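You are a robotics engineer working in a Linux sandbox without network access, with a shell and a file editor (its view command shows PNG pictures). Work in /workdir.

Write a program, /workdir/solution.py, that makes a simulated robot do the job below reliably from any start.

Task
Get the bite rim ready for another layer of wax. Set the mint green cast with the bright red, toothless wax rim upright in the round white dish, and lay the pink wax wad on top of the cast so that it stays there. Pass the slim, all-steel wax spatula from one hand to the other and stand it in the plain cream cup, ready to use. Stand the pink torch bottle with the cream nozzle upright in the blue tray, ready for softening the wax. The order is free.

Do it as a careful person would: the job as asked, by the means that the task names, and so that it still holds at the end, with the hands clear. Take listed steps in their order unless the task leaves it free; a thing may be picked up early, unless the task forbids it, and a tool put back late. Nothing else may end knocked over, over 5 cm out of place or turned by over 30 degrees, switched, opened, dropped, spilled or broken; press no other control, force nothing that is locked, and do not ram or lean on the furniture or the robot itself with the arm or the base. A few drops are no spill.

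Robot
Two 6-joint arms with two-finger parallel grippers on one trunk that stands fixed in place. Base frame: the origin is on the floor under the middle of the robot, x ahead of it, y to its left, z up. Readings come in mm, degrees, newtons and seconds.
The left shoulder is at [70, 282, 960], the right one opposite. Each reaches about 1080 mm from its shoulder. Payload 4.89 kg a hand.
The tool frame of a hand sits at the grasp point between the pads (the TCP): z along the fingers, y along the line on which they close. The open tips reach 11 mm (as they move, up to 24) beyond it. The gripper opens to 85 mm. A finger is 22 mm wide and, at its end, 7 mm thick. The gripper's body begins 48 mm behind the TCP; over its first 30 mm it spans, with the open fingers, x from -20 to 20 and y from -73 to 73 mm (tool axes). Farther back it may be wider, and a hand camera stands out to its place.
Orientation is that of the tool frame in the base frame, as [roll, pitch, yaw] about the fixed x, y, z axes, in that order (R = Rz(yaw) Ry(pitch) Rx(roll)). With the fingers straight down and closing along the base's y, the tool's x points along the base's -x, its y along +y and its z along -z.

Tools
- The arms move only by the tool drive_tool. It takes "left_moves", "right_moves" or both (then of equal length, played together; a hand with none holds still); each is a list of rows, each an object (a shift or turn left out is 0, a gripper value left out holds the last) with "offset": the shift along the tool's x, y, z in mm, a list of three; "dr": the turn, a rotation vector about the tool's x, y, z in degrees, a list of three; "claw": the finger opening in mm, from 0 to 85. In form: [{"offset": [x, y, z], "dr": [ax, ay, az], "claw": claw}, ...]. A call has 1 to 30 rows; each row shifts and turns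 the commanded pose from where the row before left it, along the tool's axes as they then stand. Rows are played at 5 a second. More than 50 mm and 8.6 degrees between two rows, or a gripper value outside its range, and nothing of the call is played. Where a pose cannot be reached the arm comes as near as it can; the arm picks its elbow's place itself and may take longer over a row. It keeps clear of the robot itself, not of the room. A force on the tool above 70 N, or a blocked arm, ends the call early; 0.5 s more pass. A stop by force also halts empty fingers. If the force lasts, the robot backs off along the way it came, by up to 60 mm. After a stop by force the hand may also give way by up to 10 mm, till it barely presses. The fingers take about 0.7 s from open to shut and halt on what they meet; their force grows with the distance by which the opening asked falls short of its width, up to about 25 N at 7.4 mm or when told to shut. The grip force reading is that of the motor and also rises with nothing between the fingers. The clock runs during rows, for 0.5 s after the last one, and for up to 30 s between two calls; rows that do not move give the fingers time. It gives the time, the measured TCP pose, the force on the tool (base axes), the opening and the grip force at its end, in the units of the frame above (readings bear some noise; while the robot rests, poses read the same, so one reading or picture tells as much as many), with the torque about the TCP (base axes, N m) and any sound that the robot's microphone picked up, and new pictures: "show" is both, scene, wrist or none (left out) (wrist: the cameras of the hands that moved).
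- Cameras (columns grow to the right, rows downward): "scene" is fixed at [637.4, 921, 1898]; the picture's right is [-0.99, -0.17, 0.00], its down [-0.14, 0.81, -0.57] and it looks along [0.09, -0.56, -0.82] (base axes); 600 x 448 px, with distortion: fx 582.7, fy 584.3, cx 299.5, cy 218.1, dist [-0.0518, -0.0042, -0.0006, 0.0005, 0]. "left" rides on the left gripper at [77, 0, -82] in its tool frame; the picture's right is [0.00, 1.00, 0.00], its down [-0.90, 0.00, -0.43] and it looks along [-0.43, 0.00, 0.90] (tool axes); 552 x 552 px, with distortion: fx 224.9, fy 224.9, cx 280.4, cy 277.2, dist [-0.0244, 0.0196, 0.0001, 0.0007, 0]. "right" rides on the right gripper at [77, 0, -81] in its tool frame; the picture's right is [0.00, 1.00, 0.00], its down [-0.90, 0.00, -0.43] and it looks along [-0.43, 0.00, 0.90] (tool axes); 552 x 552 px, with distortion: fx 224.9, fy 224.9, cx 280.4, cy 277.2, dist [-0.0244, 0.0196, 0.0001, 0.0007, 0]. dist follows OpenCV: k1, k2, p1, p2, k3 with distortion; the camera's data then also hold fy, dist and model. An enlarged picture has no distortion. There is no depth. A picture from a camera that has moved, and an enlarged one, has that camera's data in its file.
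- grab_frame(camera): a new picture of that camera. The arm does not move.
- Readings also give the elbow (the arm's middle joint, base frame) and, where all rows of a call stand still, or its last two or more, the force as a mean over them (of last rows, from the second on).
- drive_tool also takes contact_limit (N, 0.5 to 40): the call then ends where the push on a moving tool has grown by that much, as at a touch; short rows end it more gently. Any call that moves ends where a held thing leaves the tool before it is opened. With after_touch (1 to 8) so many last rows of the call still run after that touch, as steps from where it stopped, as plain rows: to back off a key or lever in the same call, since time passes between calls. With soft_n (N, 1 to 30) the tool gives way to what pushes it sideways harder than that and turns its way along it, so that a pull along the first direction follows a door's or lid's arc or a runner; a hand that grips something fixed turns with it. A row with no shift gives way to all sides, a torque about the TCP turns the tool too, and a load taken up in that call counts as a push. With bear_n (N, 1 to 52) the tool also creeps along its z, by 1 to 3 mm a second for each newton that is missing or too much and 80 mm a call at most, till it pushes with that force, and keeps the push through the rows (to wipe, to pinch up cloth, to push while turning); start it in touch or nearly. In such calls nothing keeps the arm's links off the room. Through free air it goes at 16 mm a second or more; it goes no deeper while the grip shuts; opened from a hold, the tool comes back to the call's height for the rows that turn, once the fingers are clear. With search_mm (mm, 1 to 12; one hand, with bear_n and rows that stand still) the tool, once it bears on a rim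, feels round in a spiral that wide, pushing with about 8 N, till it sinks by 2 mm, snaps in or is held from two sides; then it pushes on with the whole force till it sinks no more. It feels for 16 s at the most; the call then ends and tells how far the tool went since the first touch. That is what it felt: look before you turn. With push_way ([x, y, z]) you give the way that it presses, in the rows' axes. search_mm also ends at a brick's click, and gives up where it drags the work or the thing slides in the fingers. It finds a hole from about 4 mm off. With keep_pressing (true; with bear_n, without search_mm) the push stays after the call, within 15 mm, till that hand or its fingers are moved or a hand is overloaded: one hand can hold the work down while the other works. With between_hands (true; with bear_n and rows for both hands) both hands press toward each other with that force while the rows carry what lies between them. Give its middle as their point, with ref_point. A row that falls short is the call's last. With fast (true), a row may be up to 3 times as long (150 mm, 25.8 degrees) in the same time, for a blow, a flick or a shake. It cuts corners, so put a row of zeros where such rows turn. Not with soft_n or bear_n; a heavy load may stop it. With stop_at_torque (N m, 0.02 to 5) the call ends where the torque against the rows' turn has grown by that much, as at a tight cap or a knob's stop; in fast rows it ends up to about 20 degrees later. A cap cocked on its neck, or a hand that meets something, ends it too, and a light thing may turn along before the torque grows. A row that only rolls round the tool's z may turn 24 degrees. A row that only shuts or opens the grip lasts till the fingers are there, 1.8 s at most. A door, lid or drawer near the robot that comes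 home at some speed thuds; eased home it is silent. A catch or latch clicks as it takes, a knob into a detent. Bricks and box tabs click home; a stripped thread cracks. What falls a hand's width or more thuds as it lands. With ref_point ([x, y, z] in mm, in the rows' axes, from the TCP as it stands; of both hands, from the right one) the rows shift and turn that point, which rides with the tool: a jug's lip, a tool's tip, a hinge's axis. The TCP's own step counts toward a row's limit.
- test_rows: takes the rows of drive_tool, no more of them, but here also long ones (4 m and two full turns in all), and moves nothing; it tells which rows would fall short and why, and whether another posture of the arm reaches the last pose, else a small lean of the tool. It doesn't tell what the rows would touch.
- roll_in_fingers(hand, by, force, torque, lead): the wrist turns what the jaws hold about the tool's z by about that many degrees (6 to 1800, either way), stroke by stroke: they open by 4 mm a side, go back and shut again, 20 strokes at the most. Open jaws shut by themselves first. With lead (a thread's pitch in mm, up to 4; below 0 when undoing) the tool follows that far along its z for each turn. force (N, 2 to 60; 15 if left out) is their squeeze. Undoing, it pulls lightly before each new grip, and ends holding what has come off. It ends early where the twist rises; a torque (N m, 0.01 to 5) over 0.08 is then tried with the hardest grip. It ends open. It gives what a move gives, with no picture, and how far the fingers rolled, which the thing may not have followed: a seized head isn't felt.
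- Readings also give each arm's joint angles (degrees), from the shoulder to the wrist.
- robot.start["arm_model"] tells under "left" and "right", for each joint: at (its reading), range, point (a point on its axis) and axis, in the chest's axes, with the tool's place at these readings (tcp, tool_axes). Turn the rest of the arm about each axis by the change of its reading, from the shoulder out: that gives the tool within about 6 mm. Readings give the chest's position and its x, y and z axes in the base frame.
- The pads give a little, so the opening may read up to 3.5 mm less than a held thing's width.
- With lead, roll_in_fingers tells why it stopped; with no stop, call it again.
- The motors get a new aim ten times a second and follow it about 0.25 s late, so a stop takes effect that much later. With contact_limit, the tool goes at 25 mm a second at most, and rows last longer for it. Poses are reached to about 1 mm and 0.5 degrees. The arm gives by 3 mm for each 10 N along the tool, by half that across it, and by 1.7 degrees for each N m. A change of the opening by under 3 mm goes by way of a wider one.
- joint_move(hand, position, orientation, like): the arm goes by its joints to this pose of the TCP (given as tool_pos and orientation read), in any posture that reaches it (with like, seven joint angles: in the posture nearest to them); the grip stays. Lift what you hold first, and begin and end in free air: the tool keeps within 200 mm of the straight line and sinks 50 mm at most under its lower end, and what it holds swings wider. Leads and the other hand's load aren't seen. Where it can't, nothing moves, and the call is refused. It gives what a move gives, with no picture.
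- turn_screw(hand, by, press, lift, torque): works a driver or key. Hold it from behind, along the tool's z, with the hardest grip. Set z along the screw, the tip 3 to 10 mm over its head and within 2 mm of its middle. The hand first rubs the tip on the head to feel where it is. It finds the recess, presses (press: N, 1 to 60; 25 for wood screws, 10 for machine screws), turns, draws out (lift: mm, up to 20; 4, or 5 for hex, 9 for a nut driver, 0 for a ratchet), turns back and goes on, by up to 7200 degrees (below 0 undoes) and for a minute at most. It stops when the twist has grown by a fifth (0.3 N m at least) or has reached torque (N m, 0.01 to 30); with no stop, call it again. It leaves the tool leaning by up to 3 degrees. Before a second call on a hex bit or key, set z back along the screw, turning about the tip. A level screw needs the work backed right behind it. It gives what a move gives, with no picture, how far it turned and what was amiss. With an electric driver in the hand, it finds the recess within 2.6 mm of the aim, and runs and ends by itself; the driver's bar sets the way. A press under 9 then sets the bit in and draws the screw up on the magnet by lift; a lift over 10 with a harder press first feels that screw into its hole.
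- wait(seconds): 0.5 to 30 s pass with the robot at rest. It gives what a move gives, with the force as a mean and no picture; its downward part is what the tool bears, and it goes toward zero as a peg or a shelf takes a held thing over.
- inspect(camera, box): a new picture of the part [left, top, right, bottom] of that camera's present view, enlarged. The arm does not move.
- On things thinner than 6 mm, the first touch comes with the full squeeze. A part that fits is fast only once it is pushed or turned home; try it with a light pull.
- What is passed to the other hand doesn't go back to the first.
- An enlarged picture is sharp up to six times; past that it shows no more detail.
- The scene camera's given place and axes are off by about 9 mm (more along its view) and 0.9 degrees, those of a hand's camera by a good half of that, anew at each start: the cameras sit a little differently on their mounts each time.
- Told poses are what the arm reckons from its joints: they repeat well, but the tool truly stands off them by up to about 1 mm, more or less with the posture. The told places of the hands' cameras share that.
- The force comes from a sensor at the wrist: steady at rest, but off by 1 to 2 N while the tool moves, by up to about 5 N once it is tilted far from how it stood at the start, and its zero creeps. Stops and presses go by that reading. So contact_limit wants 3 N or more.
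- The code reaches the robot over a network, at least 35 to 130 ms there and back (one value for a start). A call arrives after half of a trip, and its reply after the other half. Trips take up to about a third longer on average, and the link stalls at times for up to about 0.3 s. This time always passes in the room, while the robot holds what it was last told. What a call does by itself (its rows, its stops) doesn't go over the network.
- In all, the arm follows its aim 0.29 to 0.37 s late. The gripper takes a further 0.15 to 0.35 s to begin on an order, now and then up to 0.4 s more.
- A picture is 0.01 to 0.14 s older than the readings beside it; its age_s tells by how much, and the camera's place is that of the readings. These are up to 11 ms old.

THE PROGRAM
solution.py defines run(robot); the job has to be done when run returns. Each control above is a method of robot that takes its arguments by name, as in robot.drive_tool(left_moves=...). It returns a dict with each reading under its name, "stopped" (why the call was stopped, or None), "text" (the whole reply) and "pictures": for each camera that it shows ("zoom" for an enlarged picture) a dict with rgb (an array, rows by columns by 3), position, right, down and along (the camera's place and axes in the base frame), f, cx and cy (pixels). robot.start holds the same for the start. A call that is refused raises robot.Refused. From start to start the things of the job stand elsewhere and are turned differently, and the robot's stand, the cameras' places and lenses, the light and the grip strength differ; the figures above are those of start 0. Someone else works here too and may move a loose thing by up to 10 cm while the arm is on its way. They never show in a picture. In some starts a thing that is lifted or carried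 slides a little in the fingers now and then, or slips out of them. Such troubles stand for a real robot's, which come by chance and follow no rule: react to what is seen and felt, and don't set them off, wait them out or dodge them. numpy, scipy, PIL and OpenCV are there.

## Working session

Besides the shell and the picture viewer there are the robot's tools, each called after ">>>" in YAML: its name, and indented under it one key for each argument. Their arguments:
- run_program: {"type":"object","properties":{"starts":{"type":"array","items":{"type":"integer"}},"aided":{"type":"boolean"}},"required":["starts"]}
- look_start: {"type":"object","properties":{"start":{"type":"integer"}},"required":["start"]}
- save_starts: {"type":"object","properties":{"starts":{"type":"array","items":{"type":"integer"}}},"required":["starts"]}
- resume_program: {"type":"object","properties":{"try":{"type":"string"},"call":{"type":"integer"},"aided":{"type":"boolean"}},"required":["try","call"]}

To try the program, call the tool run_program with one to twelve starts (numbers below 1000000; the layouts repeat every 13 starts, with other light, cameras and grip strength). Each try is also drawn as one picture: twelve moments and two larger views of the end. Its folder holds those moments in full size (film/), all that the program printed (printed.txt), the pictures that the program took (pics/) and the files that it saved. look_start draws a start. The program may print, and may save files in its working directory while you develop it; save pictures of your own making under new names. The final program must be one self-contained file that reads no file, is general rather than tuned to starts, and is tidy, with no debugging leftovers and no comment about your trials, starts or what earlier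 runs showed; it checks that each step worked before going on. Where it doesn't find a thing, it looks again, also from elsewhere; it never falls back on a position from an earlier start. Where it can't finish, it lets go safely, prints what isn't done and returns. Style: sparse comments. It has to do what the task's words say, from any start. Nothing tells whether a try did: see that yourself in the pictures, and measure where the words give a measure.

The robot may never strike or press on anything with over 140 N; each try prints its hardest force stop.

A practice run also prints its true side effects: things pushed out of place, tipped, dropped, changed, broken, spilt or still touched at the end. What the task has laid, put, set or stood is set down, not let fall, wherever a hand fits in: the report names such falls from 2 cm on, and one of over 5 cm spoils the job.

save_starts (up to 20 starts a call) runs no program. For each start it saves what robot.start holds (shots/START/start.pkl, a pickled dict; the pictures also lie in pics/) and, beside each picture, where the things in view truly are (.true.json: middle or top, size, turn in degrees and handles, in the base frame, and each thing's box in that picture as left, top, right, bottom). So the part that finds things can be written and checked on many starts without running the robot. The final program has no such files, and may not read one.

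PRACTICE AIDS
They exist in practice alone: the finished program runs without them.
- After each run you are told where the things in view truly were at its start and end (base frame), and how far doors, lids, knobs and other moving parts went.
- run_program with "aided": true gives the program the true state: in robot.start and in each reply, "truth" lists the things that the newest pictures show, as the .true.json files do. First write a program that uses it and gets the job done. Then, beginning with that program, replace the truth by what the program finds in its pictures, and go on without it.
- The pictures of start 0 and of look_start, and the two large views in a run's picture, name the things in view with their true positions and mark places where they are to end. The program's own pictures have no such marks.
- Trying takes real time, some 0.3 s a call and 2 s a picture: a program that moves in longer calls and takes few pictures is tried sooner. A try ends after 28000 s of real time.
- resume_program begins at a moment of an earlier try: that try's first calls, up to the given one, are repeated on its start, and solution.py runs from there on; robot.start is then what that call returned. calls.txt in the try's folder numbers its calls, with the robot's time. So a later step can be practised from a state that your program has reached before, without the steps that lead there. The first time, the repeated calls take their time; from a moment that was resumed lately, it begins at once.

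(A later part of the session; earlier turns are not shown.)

```bash
cd /workdir; ls; ls src dev runs; cat src/00_head.py
```

```text
dev
pics
runs
shots
solution.py
src
start0
dev:
base0.py
base1.py
cal.pkl
cal0.py
lib.py
mont.py
t1.py
t2.py
t3.py
t4.py
util.py

runs:
002_start0
003_start0
004_start0
004_start11
005_start0
005_start1
005_start10
005_start11
005_start2
005_start3
005_start4
005_start5
005_start6
005_start7
005_start8
005_start9

src:
00_head.py
10_vision.py
"""Set out a bite rim for its next layer of wax: cast, wax wad, spatula and torch.

Lengths are in mm and angles in degrees, in the base frame.
A tool pose is [x, y, z, yaw, tilt, lean]; with tilt and lean 0 the fingers point down.
A thing's place is [x, y, z of its foot, yaw].
"""
import itertools
from collections import namedtuple

import cv2
import numpy as np
from scipy import ndimage
from scipy.optimize import least_squares, minimize
from scipy.spatial.transform import Rotation

TOP = 750.0
DOWN = np.diag([-1.0, 1.0, -1.0])

# Upright prisms: half length, half width, corner radius, height.
SIZE = {
    "cast": (8, 8, 26, 31),
    "wad": (9, 2, 11, 20),
    "spatula": (80, 0, 3, 6),
    "torch": (0, 0, 26, 149),
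    "dish": (0, 0, 47, 16),
    "cup": (0, 0, 34, 95),
    "tray": (72, 47, 8, 30),
}

# What stands at the back of the bench, from the middle of the wooden board's front edge:
# x, y, half depth, half width, corner radius, bottom, top.
FURNITURE = np.array([
    [165, -69, 0, 0, 44, 0, 40],        # spirit lamp
    [172, -55, 0, 20, 22, 0, 95],       # its flame and the spoon above
    [170, 25, 0, 0, 34, 0, 62],         # tin of burs
    [152, -209, 6, 24, 0, 0, 6],        # wax strip
    [200, -215, 45, 45, 0, 0, 14],      # pens and lighter
    [285, 0, 100, 400, 0, 0, 42],       # front row of cases
    [315, 0, 100, 400, 0, 0, 400],      # piles behind them
    [213, 370, 0, 0, 48, 0, 160],       # phone
    [282, 0, 100, 420, 0, 212, 900],    # shelf with its notes
    [285, 400, 100, 20, 0, 0, 900],     # its side walls
    [285, -440, 100, 60, 0, 0, 900],
], float)


class Trouble(Exception):
    """A step did not work; the hands are to be cleared and the step tried afresh."""


def wrap(angle, period=360):
    return (angle + period / 2) % period - period / 2


def heading(yaw):
    yaw = np.radians(yaw)
    return np.stack([np.cos(yaw), np.sin(yaw), np.zeros_like(yaw)], -1)


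def turned(points, yaw):
    return np.asarray(points, float) @ Rotation.from_euler("z", yaw, degrees=True).as_matrix().T


def ramp(x, zero, one):
    return np.clip((x - zero) / (one - zero), 0, 1)


def distance_to_prisms(points, prisms):
    """Signed distance to the nearest of the prisms [x, y, yaw, half x, half y, radius, bottom, top]."""
    nearest = np.full(points.shape[:-1], np.inf)
    for x, y, yaw, half_x, half_y, radius, bottom, top in prisms:
        c, s, _ = heading(yaw)
        dx, dy, z = points[..., 0] - x, points[..., 1] - y, points[..., 2]
        u, v = np.abs(c * dx + s * dy) - half_x, np.abs(c * dy - s * dx) - half_y
        side = np.hypot(np.maximum(u, 0), np.maximum(v, 0)) + np.minimum(np.maximum(u, v), 0) - radius
        rise = np.maximum(z - top, bottom - z)
        gap = np.hypot(np.maximum(side, 0), np.maximum(rise, 0)) + np.minimum(np.maximum(side, rise), 0)
        nearest = np.minimum(nearest, gap)
    return nearest


def furniture(bench):
    return [(bench[0] + x, bench[1] + y, 0, hx, hy, r, TOP + z0 if z0 else 0, TOP + z1)
            for x, y, hx, hy, r, z0, z1 in FURNITURE]


def on_worktop(xy, bench, margin):
    """Whether the points lie on the free part of the table or the board."""
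    x, y = xy[..., 0] - bench[0], xy[..., 1] - bench[1]
    table = (x > margin - 280) & (x < 10) & (y > margin - 280) & (y < 620)
    board = (x > 0) & (y > margin - 400) & (y < 520) & (x < 185)
    foot = np.concatenate([xy[..., :2], np.full(x.shape + (1,), TOP + 2)], -1)
    return (table | board) & (distance_to_prisms(foot, furniture(bench)) > margin)


def tip_reach(opening):
    """How far the finger tips stand beyond the TCP."""
    return np.interp(opening, [0, 20, 40, 60, 85], [24.7, 25, 23.5, 20, 12])


def hand_spheres(opening):
    """The gripper as spheres [x, y, z, radius] in the tool frame; the twelve of the fingers come first."""
    tip, y = tip_reach(opening), opening / 2
    crank_y, crank_z = np.interp(opening, [0, 85], [50, 62]), np.interp(opening, [0, 85], [-66, -88])
    quarter = [(7, y + 4, tip - 4, 4.5), (4, y + 7, tip - 14, 8), (4, y + 7, tip - 28, 8),
               (6, y + 6, tip - 46, 12), (6, y + 20, tip - 52, 15), (6, crank_y, crank_z + 16, 15),
               (6, crank_y, crank_z, 16), (1, 17, -69, 21)]
    paired = [(sx * x, sy * y, z, r) for x, y, z, r in quarter for sx in (1, -1) for sy in (1, -1)]
    body = [(0, 0, z, 42) for z in (-115, -155, -195)] + [(0, 0, -255, 50)]
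    box = [(-42, 0, -95, 20), (-42, 0, -113, 20)]
    camera = [(55, 0, -108, 10), (82, 0, -95, 21)]
    return np.array(paired + body + box + camera, float)
```

```bash
cd /workdir; cat src/10_vision.py
```

```text
# ---------------------------------------------------------------- seeing

class View:
    """An undistorted picture with its camera; fix is the camera's error in place and angle."""

    def __init__(self, picture, fix, blockers=()):
        self.picture = picture
        axes = np.array([picture["right"], picture["down"], picture["along"]], float).T
        self.eye = picture["position"] + axes @ fix[:3]
        self.axes = axes @ Rotation.from_rotvec(fix[3:], degrees=True).as_matrix()
        self.f, self.centre = picture["f"], np.array([picture["cx"], picture["cy"]])
        self.blockers, self.maps = blockers, {}

    def pixel(self, points):
        seen = (np.asarray(points, float) - self.eye) @ self.axes
        return self.centre + self.f * seen[..., :2] / np.maximum(seen[..., 2:], 1.0)

    def point(self, pixels, z):
        rays = np.concatenate([(pixels - self.centre) / self.f, np.ones((len(pixels), 1))], 1) @ self.axes.T
        return self.eye + rays * (z - self.eye[2]) / rays[:, 2:]

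    def map(self, name):
        """Per pixel: a log brightness, or how well it fits a colour (0 to 1); NaN where the robot hides it."""
        if not self.maps:
            log = np.log(cv2.GaussianBlur(self.picture["rgb"].astype(np.float32), (0, 0), 0.8) + 6)
            hidden = np.zeros(log.shape[:2], np.uint8)
            circle = heading(np.arange(0, 360, 30))
            ball = np.concatenate([circle, np.roll(circle, 1, 1), np.roll(circle, 2, 1)])
            for *centre, radius in self.blockers:
                if (centre - self.eye) @ self.axes[:, 2] > radius + 8:
                    outline = self.pixel(centre + ball * (radius + 2))
                    cv2.fillConvexPoly(hidden, cv2.convexHull(np.int32(outline)), 1)
            log[hidden > 0] = np.nan
            self.maps = {"a": log[..., 0] - log[..., 1], "b": log[..., 2] - log[..., 1],
                         "green": log[..., 1].copy(), "pale": log.min(2)}
        if name not in self.maps:
            self.maps[name] = COLOURS[name](self.maps["a"], self.maps["b"]).astype(np.float32)
        return self.maps[name]

    def flat(self, name, grid, offset):
        """The map sampled at the grid's places, shifted by offset (z from the floor)."""
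        frame = np.array([grid.across, grid.along, np.append(grid.corner, 0) + offset - self.eye]) @ self.axes
        lens = np.array([[self.f, 0, self.centre[0]], [0, self.f, self.centre[1]], [0, 0, 1]])
        return cv2.warpPerspective(self.map(name), lens @ frame.T, grid.shape[::-1],
                                   flags=cv2.INTER_LINEAR | cv2.WARP_INVERSE_MAP, borderValue=np.nan)


class Grid:
    """Level places around a centre; the row number grows along yaw."""

    def __init__(self, centre, half, step, yaw=0.0):
        count = np.ceil(np.broadcast_to(half, 2) / step).astype(int)
        self.shape, self.step = tuple(2 * count + 1), step
        self.along, self.across = step * heading(yaw), step * heading(yaw + 90)
        self.corner = centre[:2] - (count[0] * self.along + count[1] * self.across)[:2]

    def place(self, row, column):
        return self.corner + np.multiply.outer(row, self.along[:2]) + np.multiply.outer(column, self.across[:2])

    def places(self):
        return self.place(*np.indices(self.shape))

    def peaks(self, score, count, apart):
        score = np.nan_to_num(score, nan=-9)
        rows, columns = np.nonzero((score == ndimage.maximum_filter(score, int(2 * apart / self.step) | 1))
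                                   & (score > 0))
        found = []
        for i in np.argsort(-score[rows, columns]):
            place = self.place(rows[i], columns[i])
            if all(np.linalg.norm(place - other) > apart for other, _ in found):
                found.append((place, float(score[rows[i], columns[i]])))
            if len(found) == count:
                break
        return found


# a = log(red / green), b = log(blue / green)
COLOURS = {
    "red": lambda a, b: ramp(a, 0.25, 0.5) * ramp(b / np.maximum(a, 0.1), 0.4, 0.25) * ramp(b, -0.3, -0.17),
    "magenta": lambda a, b: ramp(a, 0.18, 0.35) * ramp(b / np.maximum(a, 0.1), 0.22, 0.38),
    "mint": lambda a, b: ramp(a, -0.07, -0.17) * ramp(b, 0.15, 0.05),
    "blue": lambda a, b: ramp(b - a, 0.2, 0.35) * ramp(b, 0.08, 0.16),
    "wax": lambda a, b: (ramp(a, 0.08, 0.22) * ramp(b / np.maximum(a, 0.1), 0.3, 0.15)
                         * ramp(b / np.maximum(a, 0.1), -0.7, -0.35)),
    "rose": lambda a, b: ramp(a, -0.01, 0.07) * ramp(a, 0.6, 0.4) * ramp(b, -0.15, -0.06),
    "cream": lambda a, b: ramp(a, -0.04, 0.0) * ramp(a, 0.3, 0.18) * ramp(b, 0.02, -0.02) * ramp(b, -0.28, -0.17),
    "wood": lambda a, b: ramp(b, -0.1, -0.22) * ramp(a, -0.02, 0.06),
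    "table": lambda a, b: ramp(a, 0.02, -0.03) * ramp(a, -0.26, -0.18) * ramp(np.abs(b + 0.02), 0.16, 0.09),
}


def outline(half_x, half_y, radius):
    ring = heading(np.arange(9, 360, 18))[:, :2]
    return ring * radius + np.sign(ring) * [half_x, half_y]


def slices(colour, polygon, bottom, top, taper=1.0, step=2.5):
    count = int(np.ceil((top - bottom) / step)) + 1
    return [(z, colour, np.array(polygon, float) * k)
            for z, k in zip(np.linspace(bottom, top, count), np.linspace(1, taper, count))]


def mirrored(half):
    return half + [(x, -y) for x, y in reversed(half)]


CAST_BASE = mirrored([(-29.5, 18), (-26, 27), (-18, 30.5), (-2, 31.5), (10, 28.5), (20, 21.5), (27, 10), (29.5, 2)])
CAST_RIM = [(-12, -31), (0, -29.5), (10, -26.5), (20, -20), (27, -11), (29, -2), (28, 6), (23, 15),
            (14, 6), (17, -3), (15, -10), (9, -17), (0, -20), (-13, -22)]

# Level slices (height, colour, outline), to be painted from the bottom up.
MODELS = {name: sorted(parts, key=lambda part: part[0]) for name, parts in {
    "cast": slices("mint", CAST_BASE, 0, 10, 0.98)
    + slices("mint", mirrored([(-29, 18), (-25, 26), (-12, 28), (8, 22), (20, 10)]), 12, 17, 0.97)
    + slices("magenta", [(-13, -25), (-20, 14), (10, 14), (19, 3), (19, -8), (8, -20)], 17.1, 17.1)
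    + slices("red", CAST_RIM, 13, 30.5)
    + slices("red", [(-3, 15), (0, 27), (10, 24), (7, 13)], 14, 30.5)
    + slices("mint", outline(5, 0, 6) + [-15, 20], 18, 28)
    + slices("mint", outline(0, 0, 4) + [11, 14], 18, 28),
    "wad": [(z, "wax", outline(9, 2, 11 - inset)) for z, inset in
            ((0.5, 5), (2, 2.5), (5, 0.8), (8, 0), (12, 0), (15, 0.8), (18, 2.5), (19.5, 5))],
    "tray": slices("blue", outline(70, 45, 8), 0, 30, 1.03, 10),
    "torch": slices("rose", outline(0, 0, 25), 1, 84, step=8) + slices("rose", outline(0, 0, 25), 85, 102, 0.7, 4)
    + slices("cream", outline(0, 0, 14), 104, 118, step=4) + slices("wood", outline(0, 0, 12), 120, 124, 0.8),
}.items()}
SYMMETRY = {"cast": 360, "wad": 180, "tray": 180, "spatula": 180, "torch": 0, "dish": 0, "cup": 0}
RINGS = {"dish": (46, 16), "cup": (31.7, 95)}
SURE = {"cast": 0.45, "wad": 0.55, "tray": 0.6, "torch": 0.4, "dish": 0.5, "cup": 0.5, "spatula": 0.45}


class Painter:
    """Paints a thing's model over a patch of a view and says how well the colours agree."""

    def __init__(self, view, name, place):
        self.view, model = view, MODELS[name]
        self.colours = sorted({colour for _, colour, _ in model})
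        self.points = np.concatenate([np.column_stack([polygon, np.full(len(polygon), z)]) for z, _, polygon in model])
        ends = np.cumsum([len(polygon) for _, _, polygon in model])
        self.parts = [(end - len(polygon), end, self.colours.index(colour) + 1)
                      for end, (_, colour, polygon) in zip(ends, model)]
        radius = np.hypot(self.points[:, 0], self.points[:, 1]).max() + 22
        box = view.pixel(place[:3] + np.array(list(itertools.product(
            (-radius, radius), (-radius, radius), (0, self.points[:, 2].max())))))
        size = view.picture["rgb"].shape[1::-1]
        self.origin, end = np.clip(box.min(0), -100, size), np.clip(box.max(0), 0, np.add(size, 100))
        self.scale = 150 / max(np.sqrt(np.prod(np.maximum(end - self.origin, 1))), 75)
        self.shape = tuple(np.maximum((end - self.origin) * self.scale, 2).astype(int))[::-1]
        shrink = np.array([[self.scale, 0, -self.scale * self.origin[0]], [0, self.scale, -self.scale * self.origin[1]]])
        self.maps = np.array([np.zeros(self.shape, np.float32)] + [
            cv2.warpAffine(view.map(colour), shrink, self.shape[::-1], borderValue=np.nan) for colour in self.colours])
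        self.seen = ~np.isnan(self.maps[1])
        self.gain = np.nan_to_num(2 * self.maps - 1)
        self.gain[0] = 0

    def labels(self, place):
        pixels = (self.view.pixel(turned(self.points, place[3]) + place[:3]) - self.origin) * self.scale
        pixels = np.int32(np.clip(pixels, -2000, 2000) * 16)
        labels = np.zeros(self.shape, np.uint8)
        for start, end, label in self.parts:
            cv2.fillPoly(labels, [pixels[start:end]], label, shift=4)
        return labels

    def agreement(self, place):
        return float(np.take_along_axis(self.gain, self.labels(place)[None], 0).sum())

    def score(self, place):
        labels = self.labels(place)
        inside = labels > 0
        if (inside & self.seen).sum() < 0.5 * inside.sum() + 10:
            return 0.0
        around = (cv2.dilate(labels, np.ones((13, 13))) > 0) & (cv2.dilate(labels, np.ones((5, 5))) == 0) & self.seen
        parts = [((labels == i) & self.seen, self.maps[i]) for i in range(1, len(self.maps))]
        fit = np.average([fits[part].mean() if part.any() else 0 for part, fits in parts],
                         weights=[np.sqrt(part.sum()) for part, _ in parts])
        spill = max(parts, key=lambda pair: pair[0].sum())[1][around].mean() if around.any() else 0
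        return float(fit * (1 - 0.7 * spill))


def settle(cost, start, steps):
    """The nearby minimum of cost; only the entries with a step are changed."""
    free = np.diag(np.array(steps, float))[np.nonzero(steps)]
    simplex = np.vstack([np.zeros(len(free)), np.eye(len(free))])
    for size in (1.0, -0.4):
        start = start + minimize(lambda x: cost(start + x @ free), simplex[0], method="Nelder-Mead", options={
            "initial_simplex": size * simplex, "xatol": 0.04, "fatol": np.inf, "maxfev": 120}).x @ free
    return start


def fit_model(view, name, place):
    painter = Painter(view, name, place)
    if SYMMETRY[name]:
        place = max((np.append(place[:3], yaw) for yaw in np.arange(0, SYMMETRY[name], 15)), key=painter.agreement)
    place = settle(lambda p: -painter.agreement(p), place, [4, 4, 0, 12 if SYMMETRY[name] else 0])
    return place, painter.score(place)


def mean_seen(layers, least=0.5):
    """The mean over the layers that are not hidden; it counts for less where many are."""
    layers = np.array(layers)
    return np.nansum(layers, 0) / np.maximum((~np.isnan(layers)).sum(0), least * len(layers))


def blob_score(view, name, grid, z):
    def ring(colour, radius, height, count=8):
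        return mean_seen([view.flat(colour, grid, radius * way + [0, 0, z + height])
                          for way in heading(np.arange(count) * 360 / count)], 0.7)

    if name == "cast":
        return np.sqrt(ring("red", 20, 26, 16) * ring("mint", 26, 10, 16)) * (0.3 + ring("magenta", 6, 17))
    if name == "wad":
        return (ring("wax", 3, 10, 4) + ring("wax", 9, 10)) / 2 - ring("wax", 29, 10, 12)
    if name == "tray":
        return sum(ring("blue", radius, 15, 16) for radius in (25, 50, 62)) / 3
    body = sum(ring("rose", 20, height) for height in (3, 30, 60, 85)) / 4
    return body * (0.3 + ring("wood", 8, 122) + ring("cream", 10, 111)) * (1.2 - ring("rose", 40, 0, 12))


def ring_score(view, name, grid, z):
    """How clearly a bright rim of the thing's radius shows at the thing's height."""
    radius, height = RINGS[name]
    layers = []
    for way in heading(np.arange(0, 360, 9)):
        inner, rim, outer = (view.flat("pale", grid, (radius + d) * way + [0, 0, z + height]) for d in (-3.5, 0, 3))
        layer = np.clip((rim - outer) / 0.15, -0.5, 1) + 0.1 * np.clip(rim - outer, 0, 1)
        layers.append(layer if name == "dish" else (layer + np.clip((rim - inner) / 0.1, -0.5, 1)) / 2)
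    return mean_seen(layers, 0.45 if name == "dish" else 0.7)


def fit_ring(view, name, place):
    for half, step in ((6, 1.0), (1.5, 0.25)):
        grid = Grid(place, half, step)
        score = ndimage.gaussian_filter(ring_score(view, name, grid, place[2]), 0.5 / step)
        place = np.append(grid.place(*np.unravel_index(score.argmax(), score.shape)), [place[2], 0])
    wall = [turned([RINGS[name][0] * 0.85, 0, h * RINGS[name][1]], yaw) for yaw in range(0, 360, 30) for h in (0.2, 0.5, 0.8)]
    spot = Grid(place, 0, 1.0)
    foreign = mean_seen([sum(view.flat(colour, spot, point + [0, 0, place[2]]) for colour in ("table", "wood", "blue"))
                         for point in wall], 0.1)
    return place, float(score.max() * (1 - foreign[0, 0]))


def line_score(view, grid, z):
    """How clearly a slim rod of the spatula's length lies along the grid's rows."""
    def span(mm):
        return int(mm / grid.step) | 1

    bright = view.flat("green", grid, [0, 0, z + 3])
    hidden = np.isnan(bright)
    bright = cv2.blur(np.nan_to_num(bright, nan=5), (1, span(12)))
    ridge = sum(cv2.morphologyEx(bright, kind, np.ones((1, span(8)))) for kind in (cv2.MORPH_BLACKHAT, cv2.MORPH_TOPHAT))
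    ridge = np.clip(cv2.blur(ridge, (span(4), 1)) / 0.16, 0, 1) * (1 - np.nan_to_num(view.flat("wood", grid, [0, 0, z + 3])))
    ridge[cv2.dilate(np.uint8(hidden), np.ones((span(12), span(8)))) > 0] = 0
    rod, longer = (cv2.blur(ridge, (1, span(length)), borderType=cv2.BORDER_CONSTANT) for length in (163, 215))
    beyond = (215 * longer - 163 * rod) / 52
    flanks = (np.roll(rod, span(9), 1) + np.roll(rod, -span(9), 1)) / 2
    return rod - 0.6 * beyond - 0.6 * flanks


def best_line(view, centre, half, step, yaws, z, allowed):
    best = (None, 0.0)
    for yaw in yaws:
        grid = Grid(centre, np.add(half, (115, 14)), step, yaw)
        for xy, score in grid.peaks(line_score(view, grid, z), 4, 20):
            if score > best[1] and allowed(xy):
                best = np.append(xy, [z, yaw]), score
    return best


def detect(view, name, bench, centre, half, z=TOP):
    """The best place for the thing within half (one or two lengths) of centre, and its score."""
    def allowed(xy):
        return on_worktop(xy, bench, 2 if name in ("spatula", "wad") else 15) & (np.abs(xy - centre[:2]) <= half).all(-1)

    if name == "spatula":
        place, score = best_line(view, centre, np.linalg.norm(np.broadcast_to(half, 2)), 1.5, np.arange(0, 180, 2.0), z, allowed)
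        if place is None:
            return None, 0.0
        return best_line(view, place, (15, 4), 0.5, place[3] + np.arange(-2.5, 2.6, 0.5), z, allowed)
    grid = Grid(centre, half, 2.0 if name in RINGS else 3.0)
    score = (ring_score if name in RINGS else blob_score)(view, name, grid, z)
    peaks = grid.peaks(np.where(allowed(grid.places()), score, 0), 3, 30)
    fit = fit_ring if name in RINGS else fit_model
    fits = [fit(view, name, np.append(xy, [z, 0])) for xy, value in peaks if value > 0.5 * peaks[0][1]]
    return max(fits, key=lambda pair: pair[1], default=(None, 0.0))


def find_bench(views):
    """The middle of the wooden board's front edge, and how well the views bear it out."""
    grid = Grid(np.array([780.0, 0.0]), (260, 300), 3.0)

    def band(colour, xs, ys):
        return mean_seen([view.flat(colour, grid, [x, y, TOP]) for view in views for x in xs for y in ys], 0.3)

    edge = np.arange(-260, 400, 30)
    front = band("wood", [5], edge) * band("table", [-5, -30], edge)
    depth = np.arange(15, 150, 15)
    ends = (band("wood", depth, [394, 380]) * band("table", depth, [406, 420])
            + band("wood", depth, [-394, -380]) * (1 - band("wood", depth, [-406, -420]))) / 2
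    score = ndimage.gaussian_filter(front * (0.2 + ends), 1)
    return grid.place(*np.unravel_index(score.argmax(), score.shape)), float(score.max())


def matching_pixels(first, second, grid):
    """Pairs of pixels that show the same spot of the worktop."""
    patch, shift = 18, 32
    pictures, valid = [], 1
    for view in (first, second):
        flat = view.flat("green", grid, [0, 0, TOP + 1])
        valid = valid & cv2.erode(np.uint8(~np.isnan(flat)), np.ones((2 * patch + 5,) * 2))
        flat = np.nan_to_num(flat, nan=5)
        pictures.append(cv2.GaussianBlur(flat, (0, 0), 1) - cv2.GaussianBlur(flat, (0, 0), 6))
    reach = patch + shift
    mask = np.pad(valid[reach:-reach, reach:-reach], reach)
    corners = cv2.goodFeaturesToTrack(pictures[0], 300, 0.02, 12, mask=mask, blockSize=15)
    pairs = []
    for x, y in [] if corners is None else corners.reshape(-1, 2).astype(int):
        match = cv2.matchTemplate(pictures[1][y - reach:y + reach + 1, x - reach:x + reach + 1],
                                  pictures[0][y - patch:y + patch + 1, x - patch:x + patch + 1], cv2.TM_CCOEFF_NORMED)
        i, j = np.unravel_index(match.argmax(), match.shape)
        if match[i, j] > 0.8 and 0 < min(i, j) and max(i, j) < 2 * shift:
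            di, dj = ((p - q) / (2 * (p + q - 2 * m) - 1e-9) for p, m, q in (match[i - 1:i + 2, j], match[i, j - 1:j + 2]))
            spots = grid.place(y, x), grid.place(y + i + di - shift, x + j + dj - shift)
            pairs.append([view.pixel(np.append(spot, TOP + 1)) for view, spot in zip((first, second), spots)])
    return np.array(pairs).reshape(-1, 2, 2)


def calibrate(views, centre):
    """The camera error that makes its views of the worktop agree, and the fewest agreeing spots of any view."""
    grid = Grid(centre, (130, 210), 0.6)
    fix = np.zeros(6)
    for _ in range(2):
        fixed = [View(view.picture, fix, view.blockers) for view in views]
        pairs = {(i, j): matching_pixels(fixed[i], fixed[j], grid)
                 for i, j in itertools.combinations(range(len(views)), 2)}

        def gaps(x):
            cameras = [View(view.picture, x) for view in views]
            return [(cameras[i].point(pixels[:, 0], TOP + 1) - cameras[j].point(pixels[:, 1], TOP + 1))[:, :2]
                    for (i, j), pixels in pairs.items()]

        for scale in (3, 0.4):
            fix = least_squares(lambda x: np.r_[np.concatenate(gaps(x)).ravel(), x[:3] / 10, x[3:]], fix,
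                                loss="cauchy", f_scale=scale).x
    agree = {pair: (np.linalg.norm(gap, axis=1) < 1).sum() for pair, gap in zip(pairs, gaps(fix))}
    return fix, min(sum(count for pair, count in agree.items() if i in pair) for i in range(len(views)))
```

```bash
cd /workdir; cat dev/lib.py dev/util.py dev/t4.py dev/base1.py dev/mont.py; cat solution.py | tail -60
```

```text
import glob,os,sys
from util import *
src=''.join(open(f).read() for f in sorted(glob.glob('/workdir/src/[0-8]*.py')))
open('/tmp/sol_lib.py','w').write(src); sys.path.insert(0,'/tmp')
from sol_lib import *
NAMES={'cast':'mint cast with wax rim','dish':'white plastic dish','spatula':'steel wax spatula','cup':'instrument cup','torch':'alcohol torch bottle','tray':'finished tray','wad':'pink wax wad'}
def true_place(T,n):
    t=T[NAMES[n]]; c=t.get('centre',t.get('top'))
    return np.array([c[0],c[1],t['foot_top_z'][0] if 'foot_top_z' in t else 750,t['yaw']+{'cast':-90,'wad':90}.get(n,0)],float)
def own_blockers(pic,opening=85):
    A=np.array([pic['right'],pic['down'],pic['along']]).T
    Ct=np.array([[0,1,0],[-.9029,0,-.4298],[-.4298,0,.9029]]).T
    R=A@Ct.T; p=pic['position']-R@[77,0,-82]
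    S=hand_spheres(opening); return np.column_stack([p+S[:,:3]@R.T,S[:,3]])
import pickle, glob, numpy as np, cv2
from PIL import Image, ImageDraw
np.set_printoptions(precision=1,suppress=True,linewidth=200)
def sheet(ims,out,cols,cell,labels=None):
    L=[]
    for i,a in enumerate(ims):
        if a.dtype!=np.uint8: a=np.clip(a*255,0,255).astype(np.uint8)
        im=Image.fromarray(a).convert('RGB'); s=cell/im.width; im=im.resize((int(im.width*s),int(im.height*s)),Image.LANCZOS)
        if labels: ImageDraw.Draw(im).text((3,3),str(labels[i]),fill=(255,255,0))
        L.append(im)
    h=max(i.height for i in L); W=Image.new('RGB',(cols*cell,-(-len(L)//cols)*h))
    for j,im in enumerate(L): W.paste(im,((j%cols)*cell,(j//cols)*h))
    W.save(out)
def survey(i): return pickle.load(open(glob.glob(f'/workdir/runs/005_start{i}/**/survey.pkl',recursive=True)[0],'rb'))
from lib import *
import time,sys
C=pickle.load(open('cal.pkl','rb'))
names=sys.argv[1].split(',')
for i in range(12):
    d=survey(i); tb=d['off'][:2]+[850,50]
    V={k:View(p,C[i,'left' if k[0]=='l' else 'right'],own_blockers(p)) for k,p in d['pics'].items()}
    if 'bench' in names:
        t=time.time(); b,s=find_bench([View(V[k].picture,np.zeros(6),V[k].blockers) for k in('right1','left1')]); print(i,'bench',b-tb,round(s,2),round(time.time()-t,1))
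    for n in names:
        if n=='bench': continue
        out=[]; t=time.time()
        for k in ('right0','right1','left0','left1')+(('leftc1','rightc0','rightc2') if n in('cast','spatula') else ()):
            if n=='spatula' and k[0]=='l' or n=='spatula' and k=='right0': continue
            p,s=detect(V[k],n,tb,tb+([-40,100] if n!='spatula' else [60,-120]),(240,520) if n!='spatula' else (100,150))
            if p is None: out.append('   --  '); continue
            e=p-true_place(d['truth'],n); e[3]=wrap(e[3],SYMMETRY[n]) if SYMMETRY[n] else 0
            out.append(f'{s:.2f}({e[0]:.0f},{e[1]:.0f},{e[3]:.0f})' if np.hypot(*e[:2])<20 else f'{s:.2f} X')
        print(i,n,' '.join(o.ljust(16) for o in out),round(time.time()-t,1))
import numpy as np, cv2, pickle
from scipy.spatial.transform import Rotation as Rot
np.set_printoptions(precision=1,suppress=True,linewidth=200)
def Rof(o): return Rot.from_euler('xyz',o,degrees=True).as_matrix()
DOWN=np.diag([-1.,1,-1])
def Rz(a): return Rot.from_euler('z',a,degrees=True).as_matrix()
def Ry(a): return Rot.from_euler('y',a,degrees=True).as_matrix()
def Rx(a): return Rot.from_euler('x',a,degrees=True).as_matrix()
def att(yaw=0,tilt=0,lean=0): return Rz(yaw)@Rx(lean)@Ry(-tilt)@DOWN
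VERB=True
class B:
    def __init__(s,robot):
        s.r=robot; s.last=dict(robot.start); s.cmd={h:s.pose(h) for h in('left','right')}
    def pose(s,h): return np.array(s.last[h+'_tool_pos']),Rof(s.last[h+'_orientation'])
    def rows(s,h,p,R,step=45,claw=None):
        p0,R0=s.pose(h); rv=Rot.from_matrix(R0.T@R).as_rotvec()
        n=int(max(1,np.ceil(np.linalg.norm(p-p0)/step),np.ceil(np.degrees(np.linalg.norm(rv))/8)))
        rows=[]
        for i in range(n):
            Ri=R0@Rot.from_rotvec(rv*i/n).as_matrix()
            r={'offset':(Ri.T@(p-p0)/n).tolist(),'dr':np.degrees(rv/n).tolist()}
            if claw is not None: r['claw']=claw
            rows.append(r)
        return rows+[{'offset':[0,0,0]}]
    def go(s,h,p,R=None,step=45,claw=None,**k):
        p=np.array(p,float); R=s.cmd[h][1] if R is None else R
        rows=s.rows(h,p,R,step,claw)
        for i in range(0,len(rows),30):
            o=s.r.drive_tool(**{h+'_moves':rows[i:i+30]},**k); s.last.update(o)
            if o['stopped']: break
        s.cmd[h]=s.pose(h) if o['stopped'] else (p,R)
        ea=np.degrees(Rot.from_matrix(R.T@s.pose(h)[1]).magnitude())
        if VERB or o['stopped'] or ea>2 or np.linalg.norm(s.pose(h)[0]-p)>3: print(f"t{o['time_s']}",h,'go',p,'err',s.pose(h)[0]-p,round(ea,1),o['stopped'],'q',o[h+'_joint angles'],'F',o[h+'_wrist_force'],'open',o[h+'_opening'],o[h+'_grasp_force'])
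        extra=[l for l in o['text'].split('\n') if not l.startswith(('time_s','left_','right_','chest','left joints','right joints'))]
        if extra: print('   TEXT',extra)
        return o
    def claw(s,h,c):
        o=s.r.drive_tool(**{h+'_moves':[{'claw':c}]}); s.last.update(o)
        print(h,'claw',c,o[h+'_opening'],o[h+'_grasp_force'],o[h+'_wrist_force'],o['time_s'],o[h+'_tool_pos'],o['stopped'])
        return o
    def wait(s,h,t=0.5):
        o=s.r.wait(seconds=t); s.last.update(o)
        print(h,'wait',o[h+'_tool_pos'],o[h+'_orientation'],{k:v for k,v in o.items() if k.startswith(h) and ('force' in k or 'torque' in k)},o[h+'_opening'])
        return o
    def truth(s,cam='scene'):
        o=s.r.grab_frame(camera=cam)
        return {t['name']:t for t in o.get('truth',[])}
def proj(c,P):
    d=np.array(P,float)-c['position']; z=d@c['along']
    return c['cx']+c['f']*(d@c['right'])/z, c['cy']+c.get('fy',c['f'])*(d@c['down'])/z
def camnow(b,h):
    c0=b.r.start['pictures'][h]; p0=np.array(b.r.start[h+'_tool_pos']); R0=Rof(b.r.start[h+'_orientation']); p,R=b.pose(h); M=R@R0.T
    c=dict(c0); c['position']=p+M@(c0['position']-p0)
    for k in('right','down','along'): c[k]=M@c0[k]
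    return c
def zoom(b,cam,P,half):
    c=b.r.start['pictures']['scene'] if cam=='scene' else camnow(b,cam)
    u,v=proj(c,P); z=(np.array(P)-c['position'])@c['along']; w=half*c['f']/z
    H,W=c['rgb'].shape[:2]
    return b.r.inspect(camera=cam,box=[int(max(0,u-w)),int(max(0,v-w)),int(min(W,u+w)),int(min(H,v+w))])
import sys
from PIL import Image, ImageDraw
out=sys.argv[1]; cols=int(sys.argv[2]); cell=int(sys.argv[3]); fs=sys.argv[4:]
rows=(len(fs)+cols-1)//cols
ims=[]
for f in fs:
    im=Image.open(f).convert('RGB'); s=cell/max(im.size); im=im.resize((int(im.width*s),int(im.height*s)),Image.LANCZOS)
    ImageDraw.Draw(im).text((3,3),'/'.join(f.split('/')[-3:]).replace('/pics',''),fill=(255,255,0)); ims.append(im)
h=max(i.height for i in ims)
W=Image.new('RGB',(cols*cell,rows*h))
for j,im in enumerate(ims): W.paste(im,((j%cols)*cell,(j//cols)*h))
W.save(out)
            if claw is not None: r['claw']=claw
            rows.append(r)
        return rows+[{'offset':[0,0,0]}]
    def go(s,h,p,R=None,step=45,claw=None,**k):
        p=np.array(p,float); R=s.cmd[h][1] if R is None else R
        rows=s.rows(h,p,R,step,claw)
        for i in range(0,len(rows),30):
            o=s.r.drive_tool(**{h+'_moves':rows[i:i+30]},**k); s.last.update(o)
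            if o['stopped']: break
        s.cmd[h]=s.pose(h) if o['stopped'] else (p,R)
        ea=np.degrees(Rot.from_matrix(R.T@s.pose(h)[1]).magnitude())
        if VERB or o['stopped'] or ea>2 or np.linalg.norm(s.pose(h)[0]-p)>3: print(f"t{o['time_s']}",h,'go',p,'err',s.pose(h)[0]-p,round(ea,1),o['stopped'],'q',o[h+'_joint angles'],'F',o[h+'_wrist_force'],'open',o[h+'_opening'],o[h+'_grasp_force'])
        extra=[l for l in o['text'].split('\n') if not l.startswith(('time_s','left_','right_','chest','left joints','right joints'))]
        if extra: print('   TEXT',extra)
        return o
    def claw(s,h,c):
        o=s.r.drive_tool(**{h+'_moves':[{'claw':c}]}); s.last.update(o)
        print(h,'claw',c,o[h+'_opening'],o[h+'_grasp_force'],o[h+'_wrist_force'],o['time_s'],o[h+'_tool_pos'],o['stopped'])
        return o
    def wait(s,h,t=0.5):
        o=s.r.wait(seconds=t); s.last.update(o)
        print(h,'wait',o[h+'_tool_pos'],o[h+'_orientation'],{k:v for k,v in o.items() if k.startswith(h) and ('force' in k or 'torque' in k)},o[h+'_opening'])
        return o
    def truth(s,cam='scene'):
        o=s.r.grab_frame(camera=cam)
        return {t['name']:t for t in o.get('truth',[])}
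def proj(c,P):
    d=np.array(P,float)-c['position']; z=d@c['along']
    return c['cx']+c['f']*(d@c['right'])/z, c['cy']+c.get('fy',c['f'])*(d@c['down'])/z
def camnow(b,h):
    c0=b.r.start['pictures'][h]; p0=np.array(b.r.start[h+'_tool_pos']); R0=Rof(b.r.start[h+'_orientation']); p,R=b.pose(h); M=R@R0.T
    c=dict(c0); c['position']=p+M@(c0['position']-p0)
    for k in('right','down','along'): c[k]=M@c0[k]
    return c
def zoom(b,cam,P,half):
    c=b.r.start['pictures']['scene'] if cam=='scene' else camnow(b,cam)
    u,v=proj(c,P); z=(np.array(P)-c['position'])@c['along']; w=half*c['f']/z
    H,W=c['rgb'].shape[:2]
    return b.r.inspect(camera=cam,box=[int(max(0,u-w)),int(max(0,v-w)),int(min(W,u+w)),int(min(H,v+w))])
VERB=False
def run(robot):
    b=B(robot)
    T={t['name']:t for t in robot.start['truth']}
    off=np.array(T['alcohol torch bottle']['centre'])-[770,-180,807]
    data={'truth':T,'off':off,'pics':{}}
    def keep(k,o):
        data['pics'][k]=o['pictures']['zoom']
        for t in o.get('truth',[]): T[t['name']]=t
    full=lambda h: robot.inspect(camera=h,box=[0,0,552,552])
    for h,y,py in(('right',-140,-430),('left',250,430)):
        b.go(h,[570,y,1060],att(0,0)); keep(h+'0',full(h))
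        b.go(h,[620,y,1060],att(0,20)); keep(h+'1',full(h))
        b.go(h,[520,py,1060],att(0,0))
    for h,py in(('left',430),('right',-430)):
        aim=np.array([930,30,751])+off
        for i,(yaw,dz) in enumerate(((-40,0),(0,-30),(40,0))[::1 if h=='left' else -1]):
            p=aim+Rz(yaw)@[-110,0,200+dz]
            b.go(h,p,att(yaw,15)); keep(f'{h}c{i}',zoom(b,h,aim-[20,0,0],170))
        b.go(h,[520,py,1060],att(0,0))
    pickle.dump(data,open('survey.pkl','wb'))
```

```bash
cd /workdir/dev; python3 t4.py dish,cup,torch,spatula
```

```text
0 dish 0.75(-1,2,0)     0.75(-2,0,0)     0.51(3,0,0)      0.45(3,-3,0)     0.8
0 cup 0.34(-2,6,0)     0.51(-4,2,0)     0.48(1,2,0)      0.38(-1,0,0)     0.7
0 torch 0.86(3,0,0)      0.87(1,-1,0)     0.83(7,-2,0)     0.92(8,-6,0)     0.3
0 spatula 0.31 X           0.76(2,9,-1)     0.62(1,4,-0)     1.4
1 dish 0.57 X           0.47(4,-1,0)     0.79 X           0.83 X           0.7
1 cup 0.20 X           0.21 X           0.68(2,-5,0)     0.71(2,-2,0)     0.6
1 torch 0.86(1,-1,0)     0.87(2,0,0)      0.96(-8,-8,0)    0.51 X           0.3
1 spatula 0.29 X           0.75 X           0.63 X           1.6
2 dish 0.55(0,-0,0)     0.46(0,2,0)      0.62(-8,-7,0)    0.70(-10,0,0)    0.7
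2 cup 0.20 X           0.51(6,1,0)      0.50(0,-12,0)    0.45(0,-8,0)     0.6
2 torch 0.76(1,-2,0)     0.79(-0,-0,0)    0.97(-12,-13,0)  0.67 X           0.4
2 spatula 0.29 X           0.68 X           0.77 X           1.4
3 dish 0.73(-0,-0,0)    0.73(0,-1,0)     0.92(-3,-0,0)    1.07(-4,1,0)     0.7
3 cup 0.27 X           0.29 X           0.28 X           0.52(-1,2,0)     0.6
3 torch 0.90(-0,0,0)     0.91(-0,-0,0)    0.71(-5,-3,0)    0.54 X           0.4
3 spatula 0.24 X           0.62(-3,18,-1)   0.73(-0,11,0)    1.5
4 dish 0.64(-1,0,0)     0.69(-1,1,0)     0.60 X           0.33 X           0.7
4 cup 0.31 X           0.59(-1,-2,0)    0.65(-4,-1,0)    0.59(-3,-2,0)    0.6
4 torch 0.94(-2,0,0)     0.95(-1,1,0)     0.53 X           0.57 X           0.3
4 spatula 0.31 X           0.75(-2,-3,-2)   0.76(-3,-4,-2)   1.5
5 dish 0.50(3,-3,0)     0.48(4,0,0)      0.85(-1,-2,0)    0.68(-4,-2,0)    0.7
5 cup 0.18 X           0.20 X           0.54(3,3,0)      0.32(-2,2,0)     0.7
5 torch 0.80(2,-3,0)     0.81(1,-1,0)     0.92(2,-6,0)     0.90(-1,-7,0)    0.3
5 spatula 0.22 X           0.68(-2,19,-2)   0.76 X           1.4
6 dish 0.57(-4,-2,0)    0.59(-4,-5,0)    1.01(-3,-1,0)    0.93 X           0.7
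6 cup 0.21 X           0.26 X           0.70(3,-1,0)     0.78(2,2,0)      0.6
6 torch 0.89(1,-1,0)     0.89(1,-4,0)     0.55 X           0.50 X           0.4
6 spatula 0.54(-1,2,0)     0.72(2,-1,2)     0.72(3,3,0)      1.4
7 dish 0.54 X           0.67 X           0.65 X           0.70 X           0.7
7 cup 0.68(-3,5,0)     0.64(-4,2,0)     0.64(-1,-1,0)    0.67(-3,-2,0)    0.6
7 torch 0.94(1,0,0)      0.96(0,-0,0)     0.48 X           0.51 X           0.3
7 spatula 0.26 X           0.65 X           0.80(2,7,0)      1.5
8 dish 0.46(-4,4,0)     0.46(-6,-0,0)    0.58 X           0.51(-6,-2,0)    0.7
8 cup 0.19 X           0.24 X           0.24 X           0.53(1,2,0)      0.6
8 torch 0.82(2,1,0)      0.82(-0,-0,0)    0.93(-1,-12,0)   0.91(-5,-8,0)    0.3
8 spatula 0.28 X           0.79 X           0.64 X           1.4
9 dish 0.62(1,-0,0)     0.62(1,-1,0)     0.36(5,4,0)      0.36(6,-0,0)     0.7
9 cup 0.39(-2,2,0)     0.61(-3,0,0)     0.65(-1,4,0)     0.62(-1,2,0)     0.6
9 torch 0.93(1,-1,0)     0.92(2,-1,0)     0.59 X           0.59 X           0.3
9 spatula 0.23 X           0.77(1,-8,2)     0.62(3,6,0)      1.5
10 dish 0.85(-0,-0,0)    0.84(0,-2,0)     0.59(14,6,0)     0.60(17,-7,0)    0.7
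10 cup 0.25 X           0.40(-3,-1,0)    0.66 X           0.26(-8,13,0)    0.6
10 torch 0.90(2,-1,0)     0.91(2,-1,0)     0.93 X           0.88 X           0.3
10 spatula 0.26 X           0.71(5,7,-0)     0.80(7,10,1)     1.5
11 dish 0.71 X           0.80 X           0.15(3,-1,0)     0.52(3,-3,0)     0.7
11 cup 0.40 X           0.41 X           0.80(0,0,0)      0.71(-1,-1,0)    0.6
11 torch 0.89(4,0,0)      0.88(5,-7,0)     0.50 X           0.48 X           0.4
11 spatula 0.56 X           0.66 X           0.64 X           1.5
```

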